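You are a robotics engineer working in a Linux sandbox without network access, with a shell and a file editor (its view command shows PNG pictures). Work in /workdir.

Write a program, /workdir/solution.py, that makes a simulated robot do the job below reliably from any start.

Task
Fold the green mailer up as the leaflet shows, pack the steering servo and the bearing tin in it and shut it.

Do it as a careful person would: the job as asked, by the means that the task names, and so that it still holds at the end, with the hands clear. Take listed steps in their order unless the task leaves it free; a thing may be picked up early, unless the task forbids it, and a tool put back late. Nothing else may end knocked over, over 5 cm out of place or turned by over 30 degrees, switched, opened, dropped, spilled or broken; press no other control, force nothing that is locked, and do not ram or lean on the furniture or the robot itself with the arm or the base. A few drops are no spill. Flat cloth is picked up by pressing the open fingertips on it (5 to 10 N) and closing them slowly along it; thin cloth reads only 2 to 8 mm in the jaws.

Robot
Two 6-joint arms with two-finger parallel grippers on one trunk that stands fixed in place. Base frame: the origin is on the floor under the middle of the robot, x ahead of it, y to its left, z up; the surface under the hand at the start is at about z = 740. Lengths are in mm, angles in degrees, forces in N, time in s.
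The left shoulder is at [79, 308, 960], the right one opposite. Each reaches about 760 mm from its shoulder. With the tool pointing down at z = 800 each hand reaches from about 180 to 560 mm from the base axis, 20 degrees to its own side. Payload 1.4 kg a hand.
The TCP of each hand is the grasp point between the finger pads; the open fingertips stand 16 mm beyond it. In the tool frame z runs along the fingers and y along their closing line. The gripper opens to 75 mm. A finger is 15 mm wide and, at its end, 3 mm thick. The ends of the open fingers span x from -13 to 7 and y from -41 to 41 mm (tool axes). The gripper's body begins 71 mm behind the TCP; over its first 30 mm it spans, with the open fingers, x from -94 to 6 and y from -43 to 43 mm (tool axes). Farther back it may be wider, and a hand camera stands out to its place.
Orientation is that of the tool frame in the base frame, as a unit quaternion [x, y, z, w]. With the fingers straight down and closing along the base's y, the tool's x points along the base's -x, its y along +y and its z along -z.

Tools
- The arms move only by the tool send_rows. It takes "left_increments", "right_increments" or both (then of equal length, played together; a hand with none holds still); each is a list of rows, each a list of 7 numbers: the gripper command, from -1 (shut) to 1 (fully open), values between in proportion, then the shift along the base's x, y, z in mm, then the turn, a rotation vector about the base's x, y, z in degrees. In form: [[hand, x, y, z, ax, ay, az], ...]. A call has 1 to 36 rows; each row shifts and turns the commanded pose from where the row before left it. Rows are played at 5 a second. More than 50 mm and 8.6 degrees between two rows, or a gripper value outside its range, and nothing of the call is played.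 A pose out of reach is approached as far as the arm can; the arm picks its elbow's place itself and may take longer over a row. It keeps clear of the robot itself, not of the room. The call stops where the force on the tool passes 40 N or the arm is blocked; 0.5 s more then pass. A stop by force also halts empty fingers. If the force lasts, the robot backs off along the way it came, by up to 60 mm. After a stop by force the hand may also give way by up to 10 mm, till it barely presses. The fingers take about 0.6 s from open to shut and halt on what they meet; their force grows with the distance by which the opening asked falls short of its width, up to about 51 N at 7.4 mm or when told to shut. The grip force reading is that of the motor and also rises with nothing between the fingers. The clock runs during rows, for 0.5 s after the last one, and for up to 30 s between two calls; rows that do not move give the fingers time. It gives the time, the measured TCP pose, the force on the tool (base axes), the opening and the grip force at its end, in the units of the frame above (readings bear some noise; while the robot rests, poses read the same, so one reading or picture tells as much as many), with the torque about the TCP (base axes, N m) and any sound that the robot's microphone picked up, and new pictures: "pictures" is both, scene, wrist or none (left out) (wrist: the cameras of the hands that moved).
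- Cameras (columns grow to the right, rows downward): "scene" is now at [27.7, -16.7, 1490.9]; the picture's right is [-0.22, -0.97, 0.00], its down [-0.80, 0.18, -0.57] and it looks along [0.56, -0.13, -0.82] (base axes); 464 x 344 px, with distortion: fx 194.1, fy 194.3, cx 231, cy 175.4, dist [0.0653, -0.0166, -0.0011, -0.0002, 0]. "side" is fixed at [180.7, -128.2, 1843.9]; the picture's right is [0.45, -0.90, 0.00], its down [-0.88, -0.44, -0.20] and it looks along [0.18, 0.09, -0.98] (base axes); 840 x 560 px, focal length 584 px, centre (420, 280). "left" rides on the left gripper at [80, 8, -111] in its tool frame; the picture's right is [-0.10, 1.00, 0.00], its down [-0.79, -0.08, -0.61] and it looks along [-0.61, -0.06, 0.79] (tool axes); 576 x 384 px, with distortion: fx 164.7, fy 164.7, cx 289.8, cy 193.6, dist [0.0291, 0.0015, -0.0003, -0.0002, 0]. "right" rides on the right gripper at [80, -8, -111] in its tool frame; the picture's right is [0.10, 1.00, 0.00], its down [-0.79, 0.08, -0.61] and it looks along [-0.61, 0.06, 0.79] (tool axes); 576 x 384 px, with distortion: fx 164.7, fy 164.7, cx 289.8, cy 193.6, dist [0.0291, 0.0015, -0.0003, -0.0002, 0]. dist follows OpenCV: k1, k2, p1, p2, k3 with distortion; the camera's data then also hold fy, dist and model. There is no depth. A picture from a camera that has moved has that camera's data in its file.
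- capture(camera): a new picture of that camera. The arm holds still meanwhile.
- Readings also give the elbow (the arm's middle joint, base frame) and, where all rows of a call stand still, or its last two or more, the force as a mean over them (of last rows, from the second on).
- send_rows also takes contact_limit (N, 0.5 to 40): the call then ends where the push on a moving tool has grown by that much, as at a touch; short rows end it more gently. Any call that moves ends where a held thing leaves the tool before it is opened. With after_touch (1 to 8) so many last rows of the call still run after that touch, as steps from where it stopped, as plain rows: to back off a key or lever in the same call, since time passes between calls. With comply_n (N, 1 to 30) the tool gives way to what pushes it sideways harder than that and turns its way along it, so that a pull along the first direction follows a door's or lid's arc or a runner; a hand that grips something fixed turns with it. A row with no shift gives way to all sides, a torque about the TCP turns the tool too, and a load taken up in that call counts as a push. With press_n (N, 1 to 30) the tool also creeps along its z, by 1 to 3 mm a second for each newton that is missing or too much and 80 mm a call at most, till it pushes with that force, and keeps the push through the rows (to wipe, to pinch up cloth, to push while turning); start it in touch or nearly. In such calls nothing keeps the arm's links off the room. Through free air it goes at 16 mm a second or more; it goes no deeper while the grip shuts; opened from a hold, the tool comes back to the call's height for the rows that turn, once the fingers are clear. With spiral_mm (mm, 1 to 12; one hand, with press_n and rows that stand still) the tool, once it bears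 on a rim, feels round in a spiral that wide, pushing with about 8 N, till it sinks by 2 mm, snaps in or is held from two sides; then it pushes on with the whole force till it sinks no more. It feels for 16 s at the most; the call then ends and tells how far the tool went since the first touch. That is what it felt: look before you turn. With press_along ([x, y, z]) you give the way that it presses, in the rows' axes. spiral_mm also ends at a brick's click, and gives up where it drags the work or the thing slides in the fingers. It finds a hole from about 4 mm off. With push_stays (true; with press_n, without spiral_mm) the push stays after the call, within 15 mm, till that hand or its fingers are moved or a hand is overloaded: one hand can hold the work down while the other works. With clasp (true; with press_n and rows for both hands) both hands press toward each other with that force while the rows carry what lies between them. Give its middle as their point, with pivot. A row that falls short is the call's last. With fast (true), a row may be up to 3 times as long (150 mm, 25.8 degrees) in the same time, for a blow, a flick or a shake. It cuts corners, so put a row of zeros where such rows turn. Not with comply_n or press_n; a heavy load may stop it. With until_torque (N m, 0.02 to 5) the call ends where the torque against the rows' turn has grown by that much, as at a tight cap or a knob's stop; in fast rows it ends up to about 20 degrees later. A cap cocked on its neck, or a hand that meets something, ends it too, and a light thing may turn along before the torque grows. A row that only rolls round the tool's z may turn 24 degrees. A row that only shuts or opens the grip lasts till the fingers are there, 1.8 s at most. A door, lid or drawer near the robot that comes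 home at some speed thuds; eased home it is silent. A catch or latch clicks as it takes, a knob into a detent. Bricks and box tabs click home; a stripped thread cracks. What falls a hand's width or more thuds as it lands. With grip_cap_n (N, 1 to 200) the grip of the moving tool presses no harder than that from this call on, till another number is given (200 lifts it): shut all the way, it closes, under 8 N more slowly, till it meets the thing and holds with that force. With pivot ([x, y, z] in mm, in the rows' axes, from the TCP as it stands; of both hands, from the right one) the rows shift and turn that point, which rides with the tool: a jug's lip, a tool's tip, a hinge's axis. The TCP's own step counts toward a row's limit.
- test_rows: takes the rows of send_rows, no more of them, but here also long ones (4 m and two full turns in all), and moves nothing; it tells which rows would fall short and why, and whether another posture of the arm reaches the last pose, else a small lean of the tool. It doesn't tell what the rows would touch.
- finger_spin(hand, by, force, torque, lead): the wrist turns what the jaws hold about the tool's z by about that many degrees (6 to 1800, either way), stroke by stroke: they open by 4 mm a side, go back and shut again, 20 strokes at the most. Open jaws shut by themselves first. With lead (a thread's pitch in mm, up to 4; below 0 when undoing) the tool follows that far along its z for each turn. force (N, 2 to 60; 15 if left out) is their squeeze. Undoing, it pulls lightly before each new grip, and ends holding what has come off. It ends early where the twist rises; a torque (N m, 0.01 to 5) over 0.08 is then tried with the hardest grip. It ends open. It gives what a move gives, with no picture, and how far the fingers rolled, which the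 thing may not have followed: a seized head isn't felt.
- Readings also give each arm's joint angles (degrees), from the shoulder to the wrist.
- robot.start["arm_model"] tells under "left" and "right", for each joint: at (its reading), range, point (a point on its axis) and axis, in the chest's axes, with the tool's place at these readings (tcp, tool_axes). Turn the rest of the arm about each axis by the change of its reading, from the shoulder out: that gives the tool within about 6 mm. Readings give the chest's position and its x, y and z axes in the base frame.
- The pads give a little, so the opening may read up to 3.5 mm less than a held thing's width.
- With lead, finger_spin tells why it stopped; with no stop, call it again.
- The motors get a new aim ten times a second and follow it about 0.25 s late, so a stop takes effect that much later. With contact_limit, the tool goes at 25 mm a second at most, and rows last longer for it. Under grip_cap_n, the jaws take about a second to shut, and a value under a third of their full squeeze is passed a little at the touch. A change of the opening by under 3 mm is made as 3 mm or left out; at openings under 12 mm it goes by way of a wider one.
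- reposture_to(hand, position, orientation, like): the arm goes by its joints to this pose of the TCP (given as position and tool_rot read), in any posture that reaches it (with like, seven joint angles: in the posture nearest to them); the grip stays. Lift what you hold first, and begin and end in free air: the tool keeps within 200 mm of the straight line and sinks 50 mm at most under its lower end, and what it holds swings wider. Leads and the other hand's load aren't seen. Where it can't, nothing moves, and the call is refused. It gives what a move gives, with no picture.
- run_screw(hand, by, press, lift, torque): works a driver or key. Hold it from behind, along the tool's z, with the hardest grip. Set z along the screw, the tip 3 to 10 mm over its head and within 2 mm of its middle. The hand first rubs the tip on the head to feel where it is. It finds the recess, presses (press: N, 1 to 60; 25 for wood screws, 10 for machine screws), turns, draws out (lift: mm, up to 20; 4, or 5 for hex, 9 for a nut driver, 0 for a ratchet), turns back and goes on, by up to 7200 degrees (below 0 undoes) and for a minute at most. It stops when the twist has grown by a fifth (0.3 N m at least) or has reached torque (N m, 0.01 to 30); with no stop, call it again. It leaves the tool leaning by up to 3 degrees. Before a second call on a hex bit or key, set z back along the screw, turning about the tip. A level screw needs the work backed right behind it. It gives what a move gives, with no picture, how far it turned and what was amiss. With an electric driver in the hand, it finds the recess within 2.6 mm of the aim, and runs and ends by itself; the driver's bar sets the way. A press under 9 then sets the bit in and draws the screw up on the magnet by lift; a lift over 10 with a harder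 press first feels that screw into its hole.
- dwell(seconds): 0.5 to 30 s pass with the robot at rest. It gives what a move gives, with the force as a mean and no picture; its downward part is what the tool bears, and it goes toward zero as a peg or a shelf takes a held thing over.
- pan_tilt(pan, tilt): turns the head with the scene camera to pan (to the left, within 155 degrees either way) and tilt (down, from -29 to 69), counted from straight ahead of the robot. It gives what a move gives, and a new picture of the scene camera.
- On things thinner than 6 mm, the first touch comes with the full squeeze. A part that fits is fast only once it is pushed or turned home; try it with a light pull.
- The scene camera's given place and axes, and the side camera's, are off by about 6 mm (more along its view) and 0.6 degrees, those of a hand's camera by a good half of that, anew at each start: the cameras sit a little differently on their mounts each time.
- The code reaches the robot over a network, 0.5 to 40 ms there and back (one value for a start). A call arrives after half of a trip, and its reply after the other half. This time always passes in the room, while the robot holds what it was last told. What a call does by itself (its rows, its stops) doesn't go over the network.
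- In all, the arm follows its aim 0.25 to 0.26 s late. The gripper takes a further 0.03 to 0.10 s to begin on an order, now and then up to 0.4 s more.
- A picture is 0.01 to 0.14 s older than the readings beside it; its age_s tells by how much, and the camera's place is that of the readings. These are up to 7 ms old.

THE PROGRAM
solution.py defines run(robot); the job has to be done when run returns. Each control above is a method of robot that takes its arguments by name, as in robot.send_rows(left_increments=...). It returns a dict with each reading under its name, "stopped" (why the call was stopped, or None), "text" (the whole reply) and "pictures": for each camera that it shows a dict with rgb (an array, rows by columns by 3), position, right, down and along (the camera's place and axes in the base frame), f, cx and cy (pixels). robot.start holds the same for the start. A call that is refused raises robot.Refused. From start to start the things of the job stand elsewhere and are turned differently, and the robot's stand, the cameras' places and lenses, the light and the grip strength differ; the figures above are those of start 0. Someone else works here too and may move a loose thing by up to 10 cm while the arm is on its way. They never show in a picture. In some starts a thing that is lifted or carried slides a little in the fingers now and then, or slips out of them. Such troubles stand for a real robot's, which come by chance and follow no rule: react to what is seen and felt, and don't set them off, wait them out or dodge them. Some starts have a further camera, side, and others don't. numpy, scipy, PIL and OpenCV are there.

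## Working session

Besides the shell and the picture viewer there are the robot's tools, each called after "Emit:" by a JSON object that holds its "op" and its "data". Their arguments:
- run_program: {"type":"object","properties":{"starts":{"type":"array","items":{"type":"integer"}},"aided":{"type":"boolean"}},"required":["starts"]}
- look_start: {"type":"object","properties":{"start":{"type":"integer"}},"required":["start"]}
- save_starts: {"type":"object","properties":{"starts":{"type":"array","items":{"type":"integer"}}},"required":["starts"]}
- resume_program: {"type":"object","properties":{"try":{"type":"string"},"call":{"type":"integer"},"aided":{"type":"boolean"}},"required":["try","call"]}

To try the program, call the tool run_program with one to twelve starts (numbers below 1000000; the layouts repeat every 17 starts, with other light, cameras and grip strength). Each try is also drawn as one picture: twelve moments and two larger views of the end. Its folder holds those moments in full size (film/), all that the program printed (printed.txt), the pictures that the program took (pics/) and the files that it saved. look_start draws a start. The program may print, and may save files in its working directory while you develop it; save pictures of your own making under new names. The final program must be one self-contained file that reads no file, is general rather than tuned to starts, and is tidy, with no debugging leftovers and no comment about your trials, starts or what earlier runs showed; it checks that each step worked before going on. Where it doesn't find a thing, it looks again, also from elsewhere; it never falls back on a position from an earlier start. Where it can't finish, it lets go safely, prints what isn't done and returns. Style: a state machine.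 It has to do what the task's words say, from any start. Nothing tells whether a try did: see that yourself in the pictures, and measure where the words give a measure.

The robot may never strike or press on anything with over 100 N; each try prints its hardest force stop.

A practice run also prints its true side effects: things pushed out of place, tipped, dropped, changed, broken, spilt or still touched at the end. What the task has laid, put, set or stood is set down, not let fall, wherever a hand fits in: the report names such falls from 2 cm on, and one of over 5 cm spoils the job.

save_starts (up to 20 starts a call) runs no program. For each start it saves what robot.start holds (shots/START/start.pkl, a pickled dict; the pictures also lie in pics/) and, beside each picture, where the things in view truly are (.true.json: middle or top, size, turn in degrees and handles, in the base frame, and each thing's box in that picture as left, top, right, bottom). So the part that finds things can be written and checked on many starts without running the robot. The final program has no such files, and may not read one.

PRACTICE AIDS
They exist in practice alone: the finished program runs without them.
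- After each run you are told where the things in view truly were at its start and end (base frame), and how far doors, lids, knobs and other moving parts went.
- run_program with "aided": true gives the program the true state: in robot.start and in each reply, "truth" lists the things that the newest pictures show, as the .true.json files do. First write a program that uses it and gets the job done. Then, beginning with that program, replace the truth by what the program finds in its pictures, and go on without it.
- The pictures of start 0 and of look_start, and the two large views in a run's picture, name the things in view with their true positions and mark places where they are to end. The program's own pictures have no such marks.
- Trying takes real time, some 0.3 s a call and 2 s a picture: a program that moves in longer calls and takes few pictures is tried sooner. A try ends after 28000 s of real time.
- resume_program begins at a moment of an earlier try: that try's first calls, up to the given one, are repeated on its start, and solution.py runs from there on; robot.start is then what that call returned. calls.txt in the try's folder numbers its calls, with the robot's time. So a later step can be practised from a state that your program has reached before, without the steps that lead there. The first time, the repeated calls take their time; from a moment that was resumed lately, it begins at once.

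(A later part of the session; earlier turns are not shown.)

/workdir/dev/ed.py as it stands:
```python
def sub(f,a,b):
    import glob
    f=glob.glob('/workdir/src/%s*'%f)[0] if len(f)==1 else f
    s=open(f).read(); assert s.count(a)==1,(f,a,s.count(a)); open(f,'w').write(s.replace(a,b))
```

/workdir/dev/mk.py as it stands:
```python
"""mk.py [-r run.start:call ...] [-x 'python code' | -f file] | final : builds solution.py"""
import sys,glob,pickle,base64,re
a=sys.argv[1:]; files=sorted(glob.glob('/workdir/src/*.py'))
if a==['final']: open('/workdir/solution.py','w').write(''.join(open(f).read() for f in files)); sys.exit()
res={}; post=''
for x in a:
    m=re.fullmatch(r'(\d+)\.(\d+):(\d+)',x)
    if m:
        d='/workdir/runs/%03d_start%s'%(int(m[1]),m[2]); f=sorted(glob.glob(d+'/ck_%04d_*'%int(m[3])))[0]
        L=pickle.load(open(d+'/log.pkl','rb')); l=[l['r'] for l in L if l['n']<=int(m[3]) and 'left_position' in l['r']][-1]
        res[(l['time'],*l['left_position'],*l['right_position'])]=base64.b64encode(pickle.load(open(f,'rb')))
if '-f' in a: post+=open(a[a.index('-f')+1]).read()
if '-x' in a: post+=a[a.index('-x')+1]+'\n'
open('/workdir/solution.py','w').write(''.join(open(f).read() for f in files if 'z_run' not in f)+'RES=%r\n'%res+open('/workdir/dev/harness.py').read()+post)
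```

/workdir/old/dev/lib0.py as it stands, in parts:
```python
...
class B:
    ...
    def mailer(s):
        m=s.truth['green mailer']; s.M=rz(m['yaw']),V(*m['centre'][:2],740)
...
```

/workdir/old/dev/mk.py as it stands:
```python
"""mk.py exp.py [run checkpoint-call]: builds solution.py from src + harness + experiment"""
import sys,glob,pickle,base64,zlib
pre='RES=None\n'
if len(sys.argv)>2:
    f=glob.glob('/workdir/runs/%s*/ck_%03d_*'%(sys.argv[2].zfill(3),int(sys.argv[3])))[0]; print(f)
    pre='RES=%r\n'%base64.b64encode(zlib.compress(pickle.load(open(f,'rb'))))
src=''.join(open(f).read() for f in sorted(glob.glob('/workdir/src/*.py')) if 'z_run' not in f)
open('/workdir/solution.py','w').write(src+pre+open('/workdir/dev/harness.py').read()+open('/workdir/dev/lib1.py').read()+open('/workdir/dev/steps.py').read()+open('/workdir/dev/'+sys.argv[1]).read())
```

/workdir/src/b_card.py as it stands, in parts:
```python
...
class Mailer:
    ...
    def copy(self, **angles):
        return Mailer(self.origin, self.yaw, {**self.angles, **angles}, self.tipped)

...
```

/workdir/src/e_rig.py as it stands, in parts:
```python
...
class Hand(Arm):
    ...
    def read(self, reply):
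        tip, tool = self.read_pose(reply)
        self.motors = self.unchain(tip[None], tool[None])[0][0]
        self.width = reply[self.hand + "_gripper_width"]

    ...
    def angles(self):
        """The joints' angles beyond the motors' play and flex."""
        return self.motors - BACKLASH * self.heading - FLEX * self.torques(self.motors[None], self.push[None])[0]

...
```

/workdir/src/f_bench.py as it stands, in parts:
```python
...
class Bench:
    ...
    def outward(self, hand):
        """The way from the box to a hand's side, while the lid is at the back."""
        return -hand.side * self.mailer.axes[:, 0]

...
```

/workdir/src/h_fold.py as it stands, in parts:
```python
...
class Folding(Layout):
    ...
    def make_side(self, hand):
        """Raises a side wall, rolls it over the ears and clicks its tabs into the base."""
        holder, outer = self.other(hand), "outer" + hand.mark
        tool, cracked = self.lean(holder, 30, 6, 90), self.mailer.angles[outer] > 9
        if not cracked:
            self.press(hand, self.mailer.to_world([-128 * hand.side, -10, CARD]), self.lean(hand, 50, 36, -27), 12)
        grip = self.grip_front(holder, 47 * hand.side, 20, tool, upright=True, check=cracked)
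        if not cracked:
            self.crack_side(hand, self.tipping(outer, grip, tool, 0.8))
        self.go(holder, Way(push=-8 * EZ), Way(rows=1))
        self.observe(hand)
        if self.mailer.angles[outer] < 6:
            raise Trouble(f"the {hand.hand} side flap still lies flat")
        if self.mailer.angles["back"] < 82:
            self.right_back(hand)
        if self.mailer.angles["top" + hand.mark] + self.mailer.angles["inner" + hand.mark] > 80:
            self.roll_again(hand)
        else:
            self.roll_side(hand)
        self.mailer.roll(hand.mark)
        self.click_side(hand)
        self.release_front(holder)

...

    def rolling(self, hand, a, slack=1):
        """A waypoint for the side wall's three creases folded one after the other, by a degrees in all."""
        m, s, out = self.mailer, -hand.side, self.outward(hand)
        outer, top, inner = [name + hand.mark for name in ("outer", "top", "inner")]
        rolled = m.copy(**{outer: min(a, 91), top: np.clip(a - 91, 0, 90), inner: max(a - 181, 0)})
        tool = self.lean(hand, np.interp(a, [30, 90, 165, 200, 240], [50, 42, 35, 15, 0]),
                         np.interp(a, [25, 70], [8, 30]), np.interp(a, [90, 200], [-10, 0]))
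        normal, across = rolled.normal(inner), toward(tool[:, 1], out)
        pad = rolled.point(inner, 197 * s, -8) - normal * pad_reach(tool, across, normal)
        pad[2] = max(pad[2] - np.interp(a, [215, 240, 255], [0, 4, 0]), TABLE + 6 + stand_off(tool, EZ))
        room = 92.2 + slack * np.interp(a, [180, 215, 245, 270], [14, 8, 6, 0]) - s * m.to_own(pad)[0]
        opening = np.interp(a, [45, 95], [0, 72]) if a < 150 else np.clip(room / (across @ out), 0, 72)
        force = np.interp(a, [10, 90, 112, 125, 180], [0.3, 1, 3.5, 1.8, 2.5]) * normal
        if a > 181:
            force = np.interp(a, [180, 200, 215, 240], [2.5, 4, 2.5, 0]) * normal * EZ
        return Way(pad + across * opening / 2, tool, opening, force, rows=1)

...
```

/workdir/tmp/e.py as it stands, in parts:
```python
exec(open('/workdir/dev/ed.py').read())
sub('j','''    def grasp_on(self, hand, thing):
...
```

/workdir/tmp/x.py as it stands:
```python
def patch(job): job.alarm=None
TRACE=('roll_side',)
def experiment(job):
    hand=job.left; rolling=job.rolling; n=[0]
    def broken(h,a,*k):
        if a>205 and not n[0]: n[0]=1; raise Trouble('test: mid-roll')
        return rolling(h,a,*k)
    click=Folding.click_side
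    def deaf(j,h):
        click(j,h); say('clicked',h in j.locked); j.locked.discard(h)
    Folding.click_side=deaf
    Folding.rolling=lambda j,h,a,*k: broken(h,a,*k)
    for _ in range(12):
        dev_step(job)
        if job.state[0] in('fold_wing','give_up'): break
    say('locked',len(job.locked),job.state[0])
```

```bash
cd /workdir && cat src/a_base.py src/b_card.py src/c_arm.py
```

```text
"""Folds the green mailer up as its leaflet shows, packs the steering servo and the bearing tin, and shuts it.

The program keeps a model of the mailer (its place and the angle of each crease) and fits it to the pictures.
The flat blank also serves as the target that shows how the soft arms truly stand. A state machine, Job, looks
at the mailer after every step and goes on with the first thing that is still to do:

    learn         find the blank and the things; calibrate the arms and the scene camera
    clear         put the things where the blank won't sweep over them
    slide, spin   lay the blank sideways before the robot
    crack_front, fold_front, crack_back, raise_back, shift, fold_back
                  stand the front and back walls up, and turn the lid to the back
    fold_ears     fold the four ears in
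    make_side     raise each side wall, roll it over the ears and click it home
    fold_wing     fold the lid's wings
    pack          set each thing down in the box
    crack_tuck, shut
                  bend the tuck flap in and shut the lid
    recover, seek, set_upright, open_lid, press_lid
                  get back on course after trouble

Lengths are in mm, angles in degrees and forces in N.
"""
import re
from collections import Counter
from contextlib import suppress
from typing import NamedTuple

import cv2
import numpy as np
from numpy.linalg import norm
from scipy.optimize import least_squares
from scipy.spatial import cKDTree
from scipy.spatial.transform import Rotation

HANDS = ("left", "right")
EX, EY, EZ = np.eye(3)
TABLE = 740.0
FIELD = ((0, 900), (-750, 750))  # the part of the room that is searched, in x and y


def vec(*values):
    return np.array(values, float)


def unit(v):
    return np.asarray(v, float) / norm(v)


def skew(v):
    return np.array([[0, -v[2], v[1]], [v[2], 0, -v[0]], [-v[1], v[0], 0]])


def turn(axis, degrees):
    """The matrix of a turn about an axis."""
    k, a = skew(unit(axis)), np.radians(degrees)
    return np.eye(3) + np.sin(a) * k + (1 - np.cos(a)) * k @ k


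def from_rotvec(degrees):
    return Rotation.from_rotvec(np.radians(degrees)).as_matrix()


def to_rotvec(matrix):
    return np.degrees(Rotation.from_matrix(matrix).as_rotvec())


def wrap(degrees):
    return (degrees + 180) % 360 - 180


def frame(z, x):
    """Tool axes with the fingers along z and the camera's side toward x."""
    z = unit(z)
    x = unit(np.asarray(x, float) - z * np.dot(x, z))
    return np.column_stack([x, np.cross(z, x), z])


def posture(side, inward, ahead, bearing):
    """Tool axes for the left (side 1) or right (side -1) hand.

    The fingers lean inward and ahead from straight down; the camera bears from the robot's side outward."""
    z = unit([np.tan(np.radians(ahead)), -side * np.tan(np.radians(inward)), -1])
    x = turn(EZ, -side * bearing) @ -EX
    return frame(z, x - (x @ z) / (1 - z[2]) * (z - EZ))


# ------------------------------------------------------------------ the mailer
# Its own frame: x along the base to the right, y toward the lid, z up from the table.

CARD = 3.0  # its thickness


def mirrored(half):
    return half + [(-x, y) for x, y in reversed(half)]


def build_panels():
    """name: (parent, point on the crease, crease axis, outline in the flat blank)"""
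    corner = [(52.5 + 22 * np.cos(a), 248.5 + 22 * np.sin(a)) for a in np.radians([0, 22, 45, 68, 90])]
    notch = [(10.5, -113), (9.1, -107.8), (5.2, -103.9)]
    panels = {
        "base": (None, (0, 0), EX, mirrored([(90.7, -54), (90.7, 54)])),
        "front": ("base", (0, -54), -EX, mirrored([(0.1, -102.5)] + notch[::-1] + [(87.4, -113), (87.4, -54)])),
        "back": ("base", (0, 54), EX, mirrored([(87.4, 54), (87.4, 113)])),
        "lid": ("back", (0, 113), EX, mirrored([(79.2, 113), (79.2, 217.5)])),
        "tuck": ("lid", (0, 217.5), EX, mirrored([(74.5, 217.5)] + corner)),
    }
    ear = [(87.4, 57), (133, 57), (137, 61), (137, 96), (112, 110), (87.4, 111)]
    wing = [(79.2, 116), (90, 118), (102, 125.5), (115, 139), (129, 160), (129, 193), (79.2, 210.5)]
    for s, side in ((1, "R"), (-1, "L")):
        parts = {
            "outer": ("base", 90.7, [(90.7, -54.5), (149.9, -54.5), (149.9, 54.5), (90.7, 54.5)]),
            "top": ("outer" + side, 149.9, [(149.9, -51), (156.6, -51), (156.6, 51), (149.9, 51)]),
            "inner": ("top" + side, 156.6, [(156.6, -51), (214, -48), (214, 48), (156.6, 51)]),
            "front_ear": ("front", 87.4, [(x, -y) for x, y in reversed(ear)]),
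            "back_ear": ("back", 87.4, ear),
            "wing": ("lid", 79.2, wing),
        }
        for name, (parent, x, outline) in parts.items():
            panels[name + side] = (parent, (s * x, 0), -s * EY, [(s * a, b) for a, b in outline[::s]])
    return panels


PANELS = build_panels()
NAMES = list(PANELS)
CREASES = NAMES[1:]
LOCKED = dict(outer=89.6, top=81, inner=99, front_ear=89.5, back_ear=89.5)  # a finished side
CREASE_LENGTHS = dict(front=175, back=175, lid=158, front_ear=54, back_ear=54)


def lineage(name):
    """The creases that lie between the base and a panel."""
    return [] if name == "base" else lineage(PANELS[name][0]) + [name]


def sample_outline(outline, pitch):
    """Points along an outline and the direction of the edge at each."""
    points, tangents = [], []
    for a, b in zip(outline, outline[1:] + outline[:1]):
        a, b = vec(*a, 0), vec(*b, 0)
        n = max(1, round(norm(b - a) / pitch))
        points += [a + (b - a) * (i + 0.5) / n for i in range(n)]
        tangents += [unit(b - a)] * n
    return np.array(points), np.array(tangents)


def fine_outline(outline):
    """An outline with its long edges divided, so that they can bend in a distorted picture."""
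    points = []
    for a, b in zip(outline, outline[1:] + outline[:1]):
        n = int(np.hypot(b[0] - a[0], b[1] - a[1]) // 25) + 1
        points += list(np.linspace(vec(*a, 0), vec(*b, 0), n, endpoint=False))
    return np.array(points)


EDGES = {name: sample_outline(panel[3], 4.0) for name, panel in PANELS.items()}
OUTLINES = {name: fine_outline(panel[3]) for name, panel in PANELS.items()}


class Mailer:
    """Where the mailer lies and how far each crease is folded. Tipped, it rests on its back wall, not its base."""

    def __init__(self, origin, yaw, angles=None, tipped=False):
        self.origin, self.yaw, self.tipped = np.array(origin, float), float(yaw), tipped
        self.angles = dict(angles or dict.fromkeys(CREASES, 0.0))

    def copy(self, **angles):
        return Mailer(self.origin, self.yaw, {**self.angles, **angles}, self.tipped)

    def moved(self, x, y, yaw):
        return Mailer(self.origin + vec(x, y, 0), self.yaw + yaw, self.angles, self.tipped)

    def roll(self, side):
        """Takes the wall of side L or R to be finished."""
        self.angles.update({name + side: angle for name, angle in LOCKED.items()}, front=89, back=89)

    def gap(self, other):
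        """About how far the card moves from this place to the other's."""
        return norm(other.origin - self.origin) + 2 * abs(other.yaw - self.yaw)

    def is_raised(self, panel):
        return abs(self.angles[panel]) > 3 or sum(self.angles[name] for name in lineage(panel)) > 20

    @property
    def axes(self):
        return turn(EZ, self.yaw)

    def to_world(self, point):
        return np.asarray(point, float) @ self.axes.T + self.origin

    def to_own(self, point):
        return (np.asarray(point, float) - self.origin) @ self.axes

    def placements(self):
        """For each panel the rotation and shift that take the flat blank to the world."""
        tilt, heel = turn(-EX, self.angles["back"] * self.tipped), vec(*PANELS["back"][1], CARD / 2)
        placed = {"base": (self.axes @ tilt, self.to_world(heel - tilt @ heel))}
        for name in CREASES:
            parent, point, axis, _ = PANELS[name]
            rot, shift = placed[parent]
            fold, pivot = turn(axis, self.angles[name]), vec(*point, CARD / 2)
            placed[name] = (rot @ fold, shift + rot @ (pivot - fold @ pivot))
        return placed

    def point(self, panel, x, y, z=0):
        """Where a point of the flat blank is now."""
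        rot, shift = self.placements()[panel]
        return rot @ vec(x, y, z) + shift

    def normal(self, panel):
        """The way that a panel's inner face looks."""
        return self.placements()[panel][0][:, 2]

    def crease(self, name):
        """A point on the crease and the axis that it folds about."""
        parent, point, axis, _ = PANELS[name]
        rot, shift = self.placements()[parent]
        return rot @ vec(*point, CARD / 2) + shift, rot @ axis

    def cloud(self):
        """Points all over the card."""
        rims = [EDGES[name][0][::2] @ rot.T + shift for name, (rot, shift) in self.placements().items()]
        return np.vstack([rim.mean(0) + share * (rim - rim.mean(0)) for rim in rims for share in (1, 0.75, 0.5, 0.2)])

    def outlines(self):
        return [(OUTLINES[name] + CARD / 2 * EZ) @ rot.T + shift for name, (rot, shift) in self.placements().items()]


# ------------------------------------------------------------------ the arms

JOINTS = [0, 1, 3, 4, 5, 6]  # the readings that belong to joints that move
SOFTNESS = np.degrees(1 / vec(80, 80, 80, 15, 15, 10))  # degrees that a motor gives for each N m
FLEX = vec(0.04, 0.04, 0.04, 0.6, 0.5, 0.6)  # and the joint beyond the motor
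DEADBAND = vec(0.33, 1.05, 0.7, 0.7, 0.74, 0.58)  # degrees that a joint trails by friction
JITTER = vec(0.12, 0.18, 0.22, 0.25, 0.25, 0.5)  # misses too small to mend
BACKLASH = vec(0.2, 0.08, 0.04, 0.07, 0.07, 0.09)
TIP = vec(-1, 0, 16)  # midway between the fingertips, in the tool frame
CAMERA = vec(87, 0, -136)  # the middle of the hand camera's housing, from TIP
WRIST = vec(-43, 0, -256)
STAND, STAND_TOP = 170, 895  # how far ahead the robot's own stand reaches, and how high with some margin
SIDE = 500  # how far to its side a hand goes of its own accord; the table may end at a wall
# Balls, from TIP, that cover a finger and the hand's body: x, y, z and radius.
FINGER = np.array([(0, 2, -4, 7), (-6, 3, -16, 13), (-14, 5, -31, 15),
                   (-36, 7, -46, 15), (-5, 7, -50, 14), (-66, 10, -62, 15)])
PALM = np.array([(x, y, -85, 24) for x in (-75, -43, -11) for y in (-27, 27)]
                + [(-43, 0, -130, 35), (35, 0, -142, 18), (*CAMERA, 33)])

# How an arm truly stands: joint offsets, sag of joints 2, 4 and 5, shift and tilt of the
# shoulder, shift and turn of the hand's camera. What is expected, and how far it may be off.
ERRORS_EXPECTED = vec(*[0] * 6, 0.07, 0.35, -0.45, 0, 0, 0, 0, -0.2, *[0] * 6)
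ERRORS_SPREAD = vec(1, 1, 1, 4, 3, 4, 0.03, 0.2, 0.2, 20, 4, 4, 0.15, 0.2, 3, 3, 3, 0.3, 0.3, 0.3)


def turns(axis, degrees):
    """The matrices of many turns about one unit axis."""
    k, a = skew(axis), np.radians(degrees)[:, None, None]
    return np.eye(3) + np.sin(a) * k + (1 - np.cos(a)) * (k @ k)


class Arm:
    """Kinematics of one arm. Joint angles come as rows; poses are those of TIP."""

    def __init__(self, hand, start):
        model, chest = start["arm_model"][hand], vec(*start["chest position"])
        self.hand = hand
        self.at = vec(*model["at"])[JOINTS]
        self.limits = np.array(model["range"])[JOINTS]
        self.points = np.array(model["point"])[JOINTS] + chest
        self.axes = [unit(a) for a in np.array(model["axis"])[JOINTS]]
        self.tool = Rotation.from_matrix(np.transpose(model["tool_axes"])).as_matrix()
        self.tip = model["tcp"] + chest + self.tool @ TIP
        tip, axes = self.read_pose(start)
        camera = View(start["pictures"][hand])
        self.mount = axes.T @ (camera.position - tip), axes.T @ camera.axes
        self.errors = ERRORS_EXPECTED.copy()

    def read_pose(self, reply):
        axes = Rotation.from_quat(reply[self.hand + "_tool_rot"]).as_matrix()
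        return reply[self.hand + "_position"] + axes @ TIP, axes

    def chain(self, q):
        """Tip, tool axes, and each joint's place and axis for an arm without errors."""
        rot, shift = np.tile(np.eye(3), (len(q), 1, 1)), np.zeros((len(q), 3))
        places, axes = [], []
        for point, axis, angle in zip(self.points, self.axes, (q - self.at).T):
            places.append(rot @ point + shift)
            axes.append(rot @ axis)
            rot = rot @ turns(axis, angle)
            shift = places[-1] - rot @ point
        return rot @ self.tip + shift, rot @ self.tool, np.stack(places, 1), np.stack(axes, 1)

    def unchain(self, tips, tools):
        """Joint angles for poses of an arm without errors, and the room left to the joints' ends."""
        q = np.tile(vec(0, 35, 85, 55, 90, 0), (len(tips), 1))
        out = tips - 150 * tools[:, :, 2] - self.points[0]
        q[:, 0] = np.degrees(np.arctan2(out[:, 1], out[:, 0])) * self.axes[0][2]
        for _ in range(60):
            tip, tool, places, axes = self.chain(q)
            miss = np.hstack([tips - tip, 200 * np.radians(to_rotvec(tools @ tool.transpose(0, 2, 1)))])
            if abs(miss).max() < 0.01:
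                break
            jac = np.concatenate([np.cross(axes, tip[:, None] - places), 200 * axes], 2)
            normal = jac @ jac.transpose(0, 2, 1) + 25 * np.eye(6)
            step = np.degrees(np.linalg.solve(normal, jac @ miss[..., None]))[..., 0]
            q += step / np.maximum(1, abs(step).max(1, keepdims=True) / 20)
        q[:, 5] = wrap(q[:, 5])
        room = np.minimum(q - self.limits[:, 0], self.limits[:, 1] - q).min(1)
        return q, np.where(abs(miss).max(1) < 0.5, room, -99)

    def sag(self, q):
        """How far the arm's own weight bends each joint."""
        tip, tool, places, axes = self.chain(q)
        middles = np.concatenate([(places[:, 1:5] + places[:, 2:]) / 2, (tip + tool @ vec(-40, 0, -106))[:, None]], 1)
        weights = vec(1.5, 1, 0.45, 0.4, 0.7)[:, None] * -9.81e-3 * EZ
        bent = np.zeros_like(q)
        for j, give in zip((1, 3, 4), self.errors[6:9]):
            moment = np.cross(middles[:, j - 1:] - places[:, j, None], weights[j - 1:]).sum(1)
            bent[:, j] = give * (moment * axes[:, j]).sum(1)
        return bent

    def shoulder(self):
        tilt = from_rotvec([*self.errors[12:14], 0])
        return tilt, self.errors[9:12] + self.points[0] - tilt @ self.points[0]

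    def pose(self, q):
        """Where the hand truly is at these motor angles."""
        tip, tool, _, _ = self.chain(q + self.errors[:6] + self.sag(q))
        tilt, shift = self.shoulder()
        return tip @ tilt.T + shift, tilt @ tool

    def camera(self, q):
        """Where the hand's camera truly is at these motor angles."""
        tip, tool = self.pose(q)
        return tip + tool @ (self.mount[0] + self.errors[14:17]), tool @ from_rotvec(self.errors[17:]) @ self.mount[1]

    def solve(self, tips, tools):
        """Motor angles that truly put the hand at these poses, and the room left to the joints' ends."""
        tilt, shift = self.shoulder()
        q, room = self.unchain((np.array(tips) - shift) @ tilt, tilt.T @ np.array(tools))
        q = q - self.errors[:6] - self.sag(q)
        return q, np.where(room > -99, np.minimum(q - self.limits[:, 0], self.limits[:, 1] - q).min(1), room)

    def balls(self, q, openings):
        """Middles and radii of balls that cover the hand and the forearm, in all of these postures."""
        (tips, tools), places = self.pose(q), self.chain(q)[2]
        fingers = [(FINGER[:, :3] + openings[:, None, None] / 2 * EY) * vec(1, s, 1) for s in (1, -1)]
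        own = np.concatenate([*fingers, np.tile(PALM[:, :3], (len(q), 1, 1))], 1)
        forearm = np.linspace(places[:, 3], places[:, 2], 6, axis=1)
        middles = np.concatenate([tips[:, None] + own @ tools.transpose(0, 2, 1), places[:, 4:], forearm], 1)
        return middles.reshape(-1, 3), np.tile(np.r_[FINGER[:, 3], FINGER[:, 3], PALM[:, 3], 36, 32, [44] * 6], len(q))

    def torques(self, q, loads):
        """What each joint has to exert, in N m, for the tip to exert these forces and moments."""
        tip, _, places, axes = self.chain(q)
        return (np.concatenate([np.cross(axes, tip[:, None] - places), axes], 2) @ loads[..., None])[..., 0] / 1000
```

```bash
cd /workdir && cp -r src old/src_105 && python3 - <<'EOF'
exec(open('/workdir/dev/ed.py').read())
sub('h','''        if self.mailer.angles["top" + hand.mark] + self.mailer.angles["inner" + hand.mark] > 80:
''','''        if self.curl(hand) > 80:
''')
sub('h','''    def rolling(self, hand, a, slack=1):
''','''    def curl(self, hand):
        """How far a side wall's end is bent in by a roll that was broken off; else nought."""
        bend = self.mailer.angles["top" + hand.mark] + self.mailer.angles["inner" + hand.mark]
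        return bend if bend > 25 else 0

    def rolling(self, hand, a, slack=1):
''')
sub('h','''        m, s, out = self.mailer, -hand.side, self.outward(hand)
        outer, top, inner = [name + hand.mark for name in ("outer", "top", "inner")]
        rolled = m.copy(**{outer: min(a, 91), top: np.clip(a - 91, 0, 90), inner: max(a - 181, 0)})
''','''        m, s, out, curl = self.mailer, -hand.side, self.outward(hand), self.curl(hand)
        outer, top, inner = [name + hand.mark for name in ("outer", "top", "inner")]
        rolled = m.copy(**{outer: min(a, 91), top: min(max(a - 91, curl), 90), inner: max(a - 181, 0)})
''')
sub('h','''opening = np.interp(a, [45, 95], [0, 72]) if''','''opening = np.interp(a + curl, [45, 95], [0, 72]) if''')
EOF
python3 dev/mk.py 98.3008:344 -f tmp/x.py; cat dev/harness.py
```

```text
# ---- dev harness
import pickle,base64,zlib,traceback,sys,io,types
np.set_printoptions(precision=1,suppress=True,linewidth=170)
LOG=[]
def say(*a): LOG.append(' '.join(map(str,a)))
def fmt(v): return '('+','.join('%.0f'%x for x in v)+')'
class Tap:
    def __init__(s,robot):
        s.r=robot; s.start=robot.start; s.Refused=robot.Refused; s.n=0; s.log=[]; s.truth={}; s.gauge=None; s.obs=[]; s.eat(robot.start,'start',{})
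    def eat(s,r,name,k):
        for x in r.get('truth') or []: s.truth[x['name']]=dict(x,n=s.n)
        st=[f for f in traceback.extract_stack() if f.name not in('f','eat','go','move','play','take','<listcomp>','run','dev_step','step','<module>') and 'solution' in f.filename]
        s.log.append(dict(n=s.n,name=name,at='>'.join(f.name for f in st[-3:]),r={a:b for a,b in r.items() if a not in('pictures','text','arm_model')},rows=len(k.get('left_increments') or k.get('right_increments') or [])))
    def __getattr__(s,name):
        if name.startswith('__'): raise AttributeError(name)
        def f(**k):
            r=getattr(s.r,name)(**k); s.n+=1; s.eat(r,name,k)
            if r.get('heard'): say('    %d heard'%s.n,r['heard'])
            if r.get('stopped'): say('    %d'%s.n,s.log[-1]['at'],r['stopped'][8:80])
            return r
        return f
    def true_mailer(s):
        m=s.truth['green mailer']; o=Mailer([*m['centre'][:2],740],m['yaw'])
        for n,t in s.truth.items():
            if 'now' in t:
                w=n[13:].replace('wall top','top').replace(' wall','').replace('lid wing','wing').replace(' flap','').split()
                o.angles['_'.join(w[1:])+w[0][0].upper() if w[0] in('left','right') else w[0]]=t['now']
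        return o
class _U(pickle.Unpickler):
    def find_class(s,mod,name): return globals()[name] if mod=='sol' else super().find_class(mod,name)
def ab(c): return c.replace('front_ear','fe').replace('back_ear','be').replace('outer','o').replace('inner','i').replace('wing','w').replace('top','t')
def compare(job,tag=''):
    tap=job.rig.robot; m=job.mailer; last=tap.__dict__.setdefault('last',{})
    if 'green mailer' not in tap.truth: return say('   ',tag,fmt(m.origin),'%.0f'%m.yaw,' '.join('%s=%.0f'%(ab(c),a) for c,a in m.angles.items() if abs(a)>3))
    t=tap.true_mailer()
    if tap.gauge is None: tap.gauge=(m.origin-t.origin,wrap(m.yaw-t.yaw),t.origin); say('    gauge',tap.gauge[0],'%.1f'%tap.gauge[1])
    e=m.origin-tap.gauge[0]-tap.gauge[2]-turn(EZ,tap.gauge[1])@(t.origin-tap.gauge[2]); out=''
    for c in CREASES:
        if abs(t.angles[c]-last.get(c,0))>2.5 or abs(m.angles[c]-t.angles[c])>(15 if 'ear' in c else 5): out+=' %s=%.0f(%+.0f)'%(ab(c),t.angles[c],m.angles[c]-t.angles[c]); last[c]=t.angles[c]
    tl=tap.truth['green mailer']['tilt']
    say('   ',tag,fmt(m.origin[:2]),'%.0f'%m.yaw,'e'+fmt(e[:2]),'%.1f'%(wrap(m.yaw-t.yaw)-tap.gauge[1]),('TILT%.0f'%tl if tl>1 else '')+out)
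def rep(job,tag,*hands):
    tap=job.rig.robot; m=job.mailer; out=''; last=tap.__dict__.setdefault('last',{})
    for h in hands:
        tap.capture(camera=h.hand); tip,tool=h.now()
        out+=' %s%s e%s r%s F%s w%.0f'%(h.mark,fmt(m.to_own(tip)),fmt((tip-h.aimed()[0])@m.axes),fmt(to_rotvec(tool@h.aimed()[1].T)@m.axes),fmt(h.force@m.axes),h.width)
    t=tap.true_mailer()
    for c in CREASES:
        if abs(t.angles[c]-last.get(c,0))>1.5: out+=' %s=%.0f'%(ab(c),t.angles[c]); last[c]=t.angles[c]
    say('     ',tap.n,tag,out,fmt(t.origin[:2]),'%.0f'%t.yaw,'t%.0f'%tap.truth['green mailer']['tilt'])
STOP=lambda job: False
TRACE=()
def install():
    mod=types.ModuleType('sol'); sys.modules['sol']=mod
    for c in (Job,Rig,Hand,Mailer,Way,Thing,Table): c.__module__='sol'; setattr(mod,c.__name__,c)
    obs,spot,conf,go=Bench.observe,Thing.spot,Bench.confirm,Bench.go
    survey,look=Rig.survey,Rig.look
    def noted(f,cam):
        def g(rig,*a):
            v=f(rig,*a); v.n=rig.robot.n; rig.robot.obs.append(('view',v.n,cam or a[0].hand,v.position,v.axes)); return v
        return g
    Rig.survey,Rig.look=noted(survey,'scene'),noted(look,None)
    global recognise
    rec=recognise
    def recognise(guess,views,*a):
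        TAP.obs.append(('observe',TAP.n,len(views),[(g.origin,g.yaw,dict(g.angles)) for g in guess],dict(TAP.truth),TAP.gauge,a)); return rec(guess,views,*a)
    def observe(job,*hands):
        try: return obs(job,*hands)
        finally: compare(job)
    def confirm(job,hand):
        m=job.mailer; job.rig.robot.obs.append(('confirm',job.rig.robot.n+1,(m.origin,m.yaw,dict(m.angles)))); conf(job,hand)
    def spot_(th,view,around,span,*a):
        ok=spot(th,view,around,span,*a); t=TAP.truth.get(th.name)
        TAP.obs.append(('spot',view.n,th.name,around,span,t,TAP.gauge))
        if span!=130 or not ok: say('    spot',view.n,th.name[:5],span,'%.2f'%th.match,fmt(th.place[:2]) if ok else None,('e'+fmt((th.place-t['centre']-(TAP.gauge or [0])[0])[:2])+' %.0f'%((th.yaw-t['yaw']+90)%180-90)*(not th.round)) if ok and t else '')
        return ok
    def go_(job,hand,*w,**o):
        go(job,hand,*w,**o); f=sys._getframe(1)
        if f.f_code.co_name in TRACE: rep(job,'%s:%d'%(f.f_code.co_name,f.f_lineno-f.f_code.co_firstlineno),hand)
    Bench.observe,Bench.confirm,Thing.spot,Bench.go=observe,confirm,spot_,go_
    command,read=Hand.command,Hand.read
    def command_(h,q,*a):
        out=command(h,q,*a); c=h.unchain(out[-1][0][None],out[-1][1][None])[0][0]
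        TAP.obs.append(('cmd',TAP.n+1,h.hand,h.aim.copy(),c,h.heading.copy(),h.push.copy(),sys._getframe(3).f_code.co_name,len(q))); return out
    Hand.command=command_
    def read_(h,r): read(h,r); h.force=vec(*r[h.hand+'_wrist_force'])
    Hand.read=read_
Job.__getstate__=lambda job:{k:v for k,v in job.__dict__.items() if k!='troubles'}
def dev_step(job):
    tap=job.rig.robot; name=job.state[0]; job.rig.robot=None
    pickle.dump(zlib.compress(pickle.dumps((tap.n,tap.truth,tap.gauge,job))),open('ck_%04d_%s.pkl'%(tap.n,name),'wb')) if job.table else None; job.rig.robot=tap
    if name!='inspect': say(tap.n,name,*[getattr(a,'hand',None) or getattr(a,'name',None) or '' for a in job.state[1:]])
    job.state=job.step(*job.state)
    if name=='learn' and job.table: say('    table',job.table.near,job.table.far); compare(job)
def run(robot):
    global TAP,print
    TAP=tap=Tap(robot); install(); real=print; print=lambda *a:say('  !!',tap.n,*a)
    try:
        if RES:
            tap.n,tap.truth,tap.gauge,job=_U(io.BytesIO(zlib.decompress(base64.b64decode(RES[min(RES,key=lambda k:norm(vec(*k)-vec(robot.start['time'],*robot.start['left_position'],*robot.start['right_position'])))])))).load(); job.rig.robot=tap; job.troubles=(Trouble,tap.Refused,ValueError); tap.log[0]['n']=tap.n; globals().get('patch',id)(job)
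            tap.last=dict(tap.true_mailer().angles) if tap.truth else {}
        else: job=Job(tap)
        if 'experiment' in globals(): experiment(job)
        else:
            while job.state[0] not in('done','give_up') and not STOP(job): dev_step(job)
            if job.state[0] not in('done','give_up'): job.state,keep=('finished',)+job.state,job.state; job.state=keep; job.rig.robot=None; pickle.dump(zlib.compress(pickle.dumps((tap.n,tap.truth,tap.gauge,job))),open('ck_%04d_end.pkl'%tap.n,'wb'))
            else: job.finish()
            say(tap.n,'END',job.state[:2] if job.state[0]=='give_up' else job.state[0])
    except Exception: say(traceback.format_exc())
    finally:
        pickle.dump(tap.log,open('log.pkl','wb')); pickle.dump(tap.obs,open('obs.pkl','wb')); open('log.txt','w').write('\n'.join(LOG)+'\n'); real(LOG[-1][-300:])
```

Emit:
{"op": "resume_program", "data": {"try": "098_start3008", "call": 344, "aided": true}}

```text
start 3008: the program ran to its end; ended at 957 s after 111 calls; force stops 0; side effects: none; picture: runs/106_start3008/film.png
truly, at the start (base frame, mm): green mailer middle [246.0, -22.0, 741.0], turned -122.0 degrees; steering servo middle [349.0, 315.0, 750.0], turned -114.0 degrees; green mailer inside top [249.0, -24.0, 743.0], turned -122.0 degrees; bearing tin middle [337.0, -327.0, 748.0], turned -58.0 degrees; green mailer left outer wall middle [310.0, 80.0, 741.0], turned to -0.0 degrees (shut 90.0, open 0.0); green mailer left wall top middle [328.0, 108.0, 741.0], turned to 0.0 degrees (shut 90.0, open 0.0); green mailer left inner wall middle [345.0, 135.0, 741.0], turned to 0.0 degrees (shut 90.0, open 0.0); green mailer left front ear middle [236.0, 116.0, 741.0], turned to -0.0 degrees (shut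 90.0, open 0.0); green mailer left back ear middle [375.0, 28.0, 741.0], turned to 0.0 degrees (shut 90.0, open 0.0); green mailer front wall middle [176.0, 23.0, 741.0], turned to 0.0 degrees (shut 90.0, open 0.0); green mailer back wall middle [317.0, -66.0, 741.0], turned to -0.0 degrees (shut 90.0, open 0.0); green mailer right back ear middle [256.0, -160.0, 741.0], turned to 0.0 degrees (shut 90.0, open 0.0); green mailer right lid wing middle [332.0, -196.0, 741.0], turned to 0.0 degrees (shut 90.0, open 0.0); green mailer left lid wing middle [440.0, -25.0, 741.0], turned to 0.0 degrees (shut 90.0, open 0.0); green mailer lid middle [386.0, -110.0, 741.0], turned to -0.0 degrees (shut 90.0, open 0.0); green mailer right outer wall middle [182.0, -124.0, 741.0], turned to -0.0 degrees (shut 90.0, open 0.0)
truly, at the end (base frame, mm): green mailer middle [397.0, 1.0, 741.0], turned -92.0 degrees; steering servo middle [402.0, 433.0, 750.0], turned 180.0 degrees; green mailer inside top [401.0, 1.0, 743.0], turned -92.0 degrees; bearing tin middle [402.0, -431.0, 748.0], turned -104.0 degrees; green mailer right lid wing middle [443.0, -101.0, 853.0], turned to 1.2 degrees (shut 90.0, open 0.0); green mailer left lid wing middle [451.0, 101.0, 853.0], turned to 1.0 degrees (shut 90.0, open 0.0); green mailer left wall top middle [400.0, 89.0, 801.0], turned to 83.8 degrees (shut 90.0, open 0.0); green mailer left front ear middle [369.0, 90.0, 770.0], turned to 89.5 degrees (shut 90.0, open 0.0); green mailer left outer wall middle [400.0, 92.0, 771.0], turned to 89.5 degrees (shut 90.0, open 0.0); green mailer right wall top middle [394.0, -86.0, 801.0], turned to 82.0 degrees (shut 90.0, open 0.0); green mailer left inner wall middle [400.0, 85.0, 772.0],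 turned to 95.4 degrees (shut 90.0, open 0.0); green mailer left back ear middle [431.0, 88.0, 770.0], turned to 89.5 degrees (shut 90.0, open 0.0); green mailer right outer wall middle [393.0, -90.0, 771.0], turned to 89.6 degrees (shut 90.0, open 0.0); green mailer right inner wall middle [394.0, -82.0, 772.0], turned to 97.3 degrees (shut 90.0, open 0.0); green mailer lid middle [447.0, 0.0, 853.0], turned to 5.4 degrees (shut 90.0, open 0.0); green mailer tuck flap middle [442.0, 0.0, 931.0], turned to -1.1 degrees (shut 90.0, open 0.0)
truly, parts that move: green mailer left outer wall turns from 90 (shut) to 0 (open) degrees: -0 at the start, -0 to 90.4 on the way, 89.5 at the end; green mailer left wall top turns from 90 (shut) to 0 (open) degrees: 0 at the start, 0 to 99.3 on the way, 83.8 at the end; green mailer left inner wall turns from 90 (shut) to 0 (open) degrees: 0 at the start, 0 to 108.3 on the way, 95.4 at the end; green mailer left front ear turns from 90 (shut) to 0 (open) degrees: -0 at the start, -0 to 90 on the way, 89.5 at the end; green mailer left back ear turns from 90 (shut) to 0 (open) degrees: 0 at the start, 0 to 90 on the way, 89.5 at the end; green mailer front wall turns from 90 (shut) to 0 (open) degrees: 0 at the start, 0 to 89 on the way, 89 at the end; green mailer back wall turns from 90 (shut) to 0 (open) degrees: -0 at the start, -0 to 89.2 on the way, 89.2 at the end; green mailer right back ear turns from 90 (shut) to 0 (open) degrees: 0 at the start, 0 to 89.5 on the way, 89.5 at the end
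locked 2 fold_wing
```

```bash
cd /workdir && cat runs/106_start3008/log.txt; cat dev/sum.py | head -40
```

```text
344 make_side left
     (399,2) -90 e(-1,1) 0.6  oL=22(-0)
      367 roll_side:5  L(-234,-9,23) e(-1,-1,-1) r(0,0,-0) F(-2,0,2) w0 (396,3) -90 t1
      369 roll_side:6  L(-195,-10,21) e(-1,-2,-2) r(-0,0,-0) F(-2,2,-2) w0 (396,3) -90 t1
      371 roll_side:8  L(-118,-9,85) e(2,-1,-1) r(-0,-0,-1) F(-1,4,0) w65 oL=86 tL=6 iL=5 feL=89 beL=89 (396,3) -90 t2
      373 roll_side:8  L(-74,-8,54) e(2,-3,-3) r(-1,-0,-1) F(-2,-3,2) w72 oL=90 tL=67 iL=12 (396,3) -90 t2
      375 roll_side:8  L(-71,-9,40) e(3,-3,-4) r(-1,-0,-1) F(-2,-3,3) w60 tL=99 iL=14 (396,3) -90 t2
  !! 375 make_side: test: mid-roll
375 recover
     (398,0) -90 e(0,1) -0.1  oL=48(+7) tL=52(-52) iL=0(+53) feL=85(-67) beL=84(+3)
384 fold_ears left 
     (411,2) -97 e(-1,1) 0.6  lid=4(-2) oL=51(+5) tL=52(-52) iL=0(+54)
402 shift 
     (401,0) -91 e(-1,1) -0.1  oL=50(+6) tL=52(-52) iL=0(+54)
422 make_side left
     (401,-3) -92 e(-1,-1) 0.2 TILT4 oL=50(+7) tL=52(-52) iL=0(+49)
      436 roll_side:5  L(-189,-11,66) e(-2,-1,-1) r(-0,1,-0) F(-1,1,2) w72 tuck=-1 (398,1) -92 t4
      438 roll_side:6  L(-149,-11,68) e(0,-1,0) r(-1,-0,-0) F(-3,4,-2) w72 (398,1) -92 t4
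      440 roll_side:8  L(-84,-14,67) e(-0,-6,-3) r(-1,-0,-0) F(-2,-1,2) w72 oL=76 tL=71 iL=3 feL=88 beL=88 (398,1) -92 t4
      442 roll_side:8  L(-76,-11,53) e(-1,-6,-5) r(-1,0,0) F(-2,-3,2) w71 tL=90 iL=6 (398,1) -92 t4
      444 roll_side:8  L(-71,-9,43) e(2,-3,-0) r(-0,-1,-1) F(-3,-2,5) w60 oL=81 tL=78 iL=39 (398,1) -92 t3
      446 roll_side:8  L(-77,-7,26) e(4,1,4) r(0,-1,-0) F(-2,-1,4) w34 oL=89 tL=98 iL=48 (398,1) -92 t3
    448 heard click, click
clicked True
     (401,-1) -92 e(-1,1) -0.0  tL=84(-3) iL=95(+5)
locked 2 fold_wing
"""sum.py run: short logs"""
import sys,glob,re
for d in sorted(glob.glob('/workdir/runs/%03d_*'%int(sys.argv[1])),key=lambda d:int(d.split('start')[1])):
    out=[]; 
    for l in open(d+'/log.txt').read().split('\n'):
        m=re.match(r'(\d+) (\w+) ?(\w*)',l)
        if m: out.append('%s:%s%s'%(m[1],m[2].replace('crack_','c').replace('fold_','f').replace('make_',''),m[3][:1].upper() if m[2]!='END' else l[l.index('END')+3:]))
        elif '!!' in l: 'is folded' in l or out.append('\n   !!'+l[5:].replace('the force on the tool passed its limit at','')[:85]+'\n  ')
        elif 'Traceback' in l or 'Error' in l: out.append('\n'+l)
        elif 'table' in l: out.append('T'+l[10:].replace('.0','').replace(' ','-'))
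        elif 'spot' in l:
            w=l.split()
            if float(w[4])<.55: out.append('[%s %s %s]'%(w[2][0],w[3],w[4]))
        elif 'heard' in l:
            if 'click, click' not in l: out.append('['+l.strip()+']')
        else:
            bad=[x for x in re.findall(r'(\w+=-?\d+\(([+-]\d+)\))',l) if abs(int(x[1]))>(14 if x[0][1]=='e' else 7) and x[0][:2] not in('tL','tR','iL','iR')]; e=re.search(r' e\((-?\d+),(-?\d+)\)',l); t=re.search(r'TILT(\d+)',l)
            if bad or (e and max(abs(int(e[1])),abs(int(e[2])))>4) or (t and int(t[1])>4): out.append('['+' '.join([x[0] for x in bad]+[e[0].strip()]*bool(e)+([t[0]] if t else []))+']')
    t=' '.join(out).split('\n'); o=[]; seen={}
    for x in t:
        k=re.sub(r'-?[\d.]+','',x); seen[k]=seen.get(k,0)+1
        if seen[k]<3: o.append(x)
    print(d.split('_')[1],'\n'.join(o))
```

```bash
cd /workdir && cat tmp/t8.py | head -40; cat src/g_flat.py
```

```text
"""sightings of a dev run's learn step -> tmp/sight_RUN.pkl"""
import sys,glob,pickle,json,cv2,numpy as np,time,os
G={'__name__':'sol'}; exec(compile(''.join(open(f).read() for f in sorted(glob.glob('/workdir/src/*.py'))),'solution.py','exec'),G)
globals().update({k:v for k,v in G.items() if k!='__name__'})
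np.set_printoptions(precision=1,suppress=True,linewidth=170)
class Done(BaseException): pass
def learn(r):
    a,b=r.split('.'); d='/workdir/runs/%03d_start%s'%(int(a),b)
    L=pickle.load(open(d+'/log.pkl','rb')); st=dict(L.pop(0)['r'])
    fs=sorted(glob.glob(d+'/pics/*.png'),key=lambda f:int(f.split('/')[-1].split('_')[0]))
    st['pictures']={p.split('_')[-1][:-4]:dict(json.load(open(p[:-3]+'json')),rgb=cv2.imread(p)[...,::-1].copy()) for p in fs if '/000_' in p}
    fs=[p for p in fs if '/000_' not in p]
    st=pickle.load(open('/workdir/shots/%s/start.pkl'%b,'rb'))
    class R:
        class Refused(Exception): pass
        start=st
        def __getattr__(s,name):
            def f(**k):
                l=L.pop(0); assert l['name']==name,(l['n'],name)
                rep={x:y for x,y in l['r'].items() if x!='truth'}
                if name in('capture','pan_tilt'):
                    p=fs.pop(0); rep['pictures']={p.split('_')[-1][:-4]:dict(json.load(open(p[:-3]+'json')),rgb=cv2.imread(p)[...,::-1].copy())}
                return rep
            return f
    job=Job(R()); got={}
    def cal(hands,sightings,mailer):
        out=calibrate(hands,sightings,mailer); got.update(s=list(sightings),blank=mailer,out=out); return out
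    G['calibrate']=cal
    try: job.learn()
    except Trouble as t: print(t)
    G['calibrate']=calibrate
    return job,got
def show(job,got):
    blank,(m,miss)=got['blank'],got['out']; print('miss %.2f'%miss,'blank',blank.origin,m.origin,'%.1f'%m.yaw)
    for hand,q,v,cov in got['s']:
        p,rot=hand.camera(q[None]); own=blank.to_own(v.position); ax=m.axes@blank.axes.T@v.axes
        print(hand.hand[0],q.round(0),m.to_world(own)-p[0],to_rotvec(ax@rot[0].T),'sd',np.sqrt(np.diag(cov))[:3])
    for h in job.hands: print(h.hand,(h.errors-ERRORS_EXPECTED)/ERRORS_SPREAD)
if __name__=='__main__':
    for r in sys.argv[1:]: show(*learn(r))
# ------------------------------------------------------------------ steps: getting ready

GAZES = [(0, 62), (0, 50), (20, 58), (-20, 58)]  # the head's pan and tilt
# Where a hand looks at the blank from: ahead of, outward of and above its middle, and its posture.
LOOKOUTS = [(-40, 60, 150, 0, 0, 30), (-20, -30, 80, 17, 6, 70), (-60, 120, 80, 39, 6, 90),
            (0, 130, 90, 42, 0, 0), (-70, 100, 100, -17, 6, -20), (-70, 0, 80, 6, 39, 30),
            (10, 40, 120, -11, 17, 110), (20, 120, 150, 27, 31, 120), (-30, 70, 70, 11, 11, 50)]


class Layout(Bench):
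    """Learning how the arms truly stand, and putting the mailer where it is worked on."""

    def learn(self):
        """Fits the arms' errors and the scene camera to views of the flat blank."""
        self.park(*self.hands)
        blank, sightings = self.seek_blank(), []
        for hand in self.hands:
            hand.errors = ERRORS_EXPECTED.copy()
        for hand in self.hands:
            self.sight_blank(hand, blank, sightings)
        scene = self.rig.survey()
        if blank.gap(track(search_place(blank, [scene]), [scene])) > 4:
            raise Trouble("the mailer has moved")
        mailer, miss = calibrate(self.hands, agreeing(self.hands, sightings, blank), blank)
        if miss > 2 or place_camera(mailer, scene, (10, 6, 4, 3, 3), 9, 0.7) is None:
            raise Trouble("the views of the mailer don't agree")
        self.rig.scene_camera = scene.position, scene.axes, decoys_in(scene, mailer)
        for thing in self.things:
            thing.spot(scene, vec(450, 0), 600, 4)
        self.mailer, self.table = mailer, Table(scene, mailer, self.things)

    def seek_blank(self):
        """Turns the head till the scene camera shows the flat blank. Gives its place."""
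        for pan, tilt in GAZES:
            self.rig.aim_head(pan, tilt)
            scene = self.rig.survey()
            blank, match = find_blank(scene)
            if match > 0.6:
                return track(blank, [scene])
        raise Trouble("the flat mailer isn't in sight")

    def sight_blank(self, hand, blank, sightings):
        """Adds views of the blank from a hand's lookouts to the sightings."""
        estimate, count = calibrate(self.hands, sightings, blank)[0] if sightings else blank, 0
        for ahead, out, up, *lean in LOOKOUTS:
            spot = vec(np.clip(blank.origin[0], 330, 450) + ahead, blank.origin[1] + hand.side * out, TABLE + up)
            way = hand.eased(spot, posture(hand.side, *lean), 75)
            if not hand.reaches([way], 10):
                continue
            self.go(hand, way, Way(rows=2), pace=45)
            view = self.rig.look(hand)
            view.position = blank.to_world(estimate.to_own(view.position))
            view.axes = blank.axes @ estimate.axes.T @ view.axes
            covariance = place_camera(blank, view, (28, 20, 14, 10, 6, 4, 3, 3), 15, 4)
            if covariance is not None:
                sightings.append((hand, hand.angles, view, covariance))
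                count += 1
                if count == 2:
                    estimate, _ = calibrate(self.hands, sightings, blank)
        self.park(hand)
        if count < 5:
            raise Trouble(f"the {hand.hand} camera had too few good views of the mailer")

    def work_place(self, yaw, ahead, depth=170):
        """The mailer before the robot at that yaw, with room to turn there and depth free behind its middle."""
        m = self.mailer
        on_the_way = [m.moved(0, 0, by) for by in np.linspace(0, wrap(yaw - m.yaw), 10)]
        swept = np.vstack([outline for pose in on_the_way for outline in pose.outlines()]) - m.origin
        depth = max(depth, (swept[:, 0] - LEAFLET_SLOPE * swept[:, 2]).max() + 20)
        return Mailer([min(max(ahead, self.table.near + 65), self.table.far - depth), 0, m.origin[2]], yaw, m.angles)

    def sideways(self):
        """Where the blank is to lie for its first creases."""
        m = self.mailer
        return self.work_place(m.yaw + wrap((0 if m.axes[1, 1] > 0 else 180) - m.yaw), 355)

    def slide(self):
        """Drags the flat blank under a fingertip."""
        m = self.mailer
        hand, way = self.left if m.origin[1] > 0 else self.right, self.sideways().origin - m.origin
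        stroke = 1.4 * way + 10 * unit(way)  # the fingertip slips as it drags
        spot = m.origin + vec(np.clip(330 - m.origin[0] - min(stroke[0], 0), -30, 40), 0, CARD)
        self.press(hand, spot, posture(hand.side, 20, 15, 70), 9)
        self.go(hand, Way(push=9 * (0.55 * unit(way) - EZ), rows=2), Way(spot + stroke), Way(rows=1), pace=10)
        self.mailer = m.moved(*way[:2], 0)
        self.lift_off(hand, 60)

    def spin(self):
        """Pins the flat blank in its middle and draws it round by the edge of a side flap or of a wing.

        The fingertip always trails toward its own shoulder, since it jams on the table when it leads."""
        m, goal = self.mailer, self.sideways()
        by = goal.yaw - m.yaw
        hand = self.left if by > 0 else self.right
        pin, edge, outward, bearing = self.other(hand), vec(-170 * hand.side, 50, 0), EY, 0
        wing = vec(129 * hand.side, 176, 0)
        if hand is self.lid_side() and norm((m.to_world(wing) - hand.points[0])[:2]) < 600:
            edge, outward = wing, hand.side * EX
        elif hand is self.lid_side():
            by, bearing = hand.side * max(abs(by) - 55, 20), 45

        def way(angle, gap=0):
            turned = m.moved(0, 0, angle)
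            spot, normal = turned.to_world(edge), turned.axes @ outward
            reach = (spot - hand.points[0]) * vec(1, 1, 0)
            slope = np.interp(norm(reach), [330, 480, 640], [0.1, 0.27, 0.78])
            tool = frame(slope * unit(reach) - EZ, turn(EZ, -hand.side * bearing) @ -reach)
            tip = spot + normal * (stand_off(tool, normal) + gap) + stand_off(tool, EZ) * EZ
            return Way(tip, tool, push=-5 * EZ - 4 * normal * (gap == 0), rows=1)

        self.press(pin, m.origin + CARD * EZ, posture(pin.side, 35, 15, 90), 5)
        first = way(0, 12)
        self.approach(hand, first.tip + 70 * EZ, first.tool, 0)
        self.descend(hand, first.tip + 6 * EZ, first.tool, 20)
        self.go(hand, Way(first.tip, push=-EZ, rows=6), Way(rows=2), Way(push=first.push, rows=4),
                way(0)._replace(rows=4))
        self.go(hand, *map(way, np.linspace(0, by, int(abs(by) / 3) + 3)), Way(rows=2))
        self.mailer = m.moved(0, 0, by)
        self.go(hand, Way(way(by, 10).tip + 10 * EZ, push=RELAXED, rows=3))
        self.stand_by(hand)
        self.lift_off(pin, 60)

    def shift(self, goal):
        """Moves the mailer by its upright front wall."""
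        m = self.mailer
        by, way = wrap(goal.yaw - m.yaw), goal.origin - m.origin
        hand = self.lid_side() if abs(m.axes[1, 1]) > 0.4 else self.left if m.origin[1] > -20 else self.right
        tool = self.over_front(hand, 12)
        grip = m.to_own(self.grip_front(hand, 22 * hand.side, 18, tool, opening=30, cap=25))
        shares = np.linspace(0, 1, int(max(abs(by) / 4, norm(way) / 12)) + 3)
        poses = [m.moved(*share * way[:2], share * by) for share in shares]
        self.go(hand, *[Way(pose.to_world(grip), pose.axes @ m.axes.T @ tool, rows=1) for pose in poses], Way(rows=2))
        self.rig.settle([hand], 3)
        self.mailer = poses[-1]
        self.release_front(hand)

    def over_front(self, hand, slope):
        """Tool axes that straddle the front wall, the fingers sloping away from the shoulder."""
        along = toward(self.mailer.axes[:, 0], self.mailer.origin - hand.points[0])
        return frame(along * np.tan(np.radians(slope)) - EZ, -along)
```

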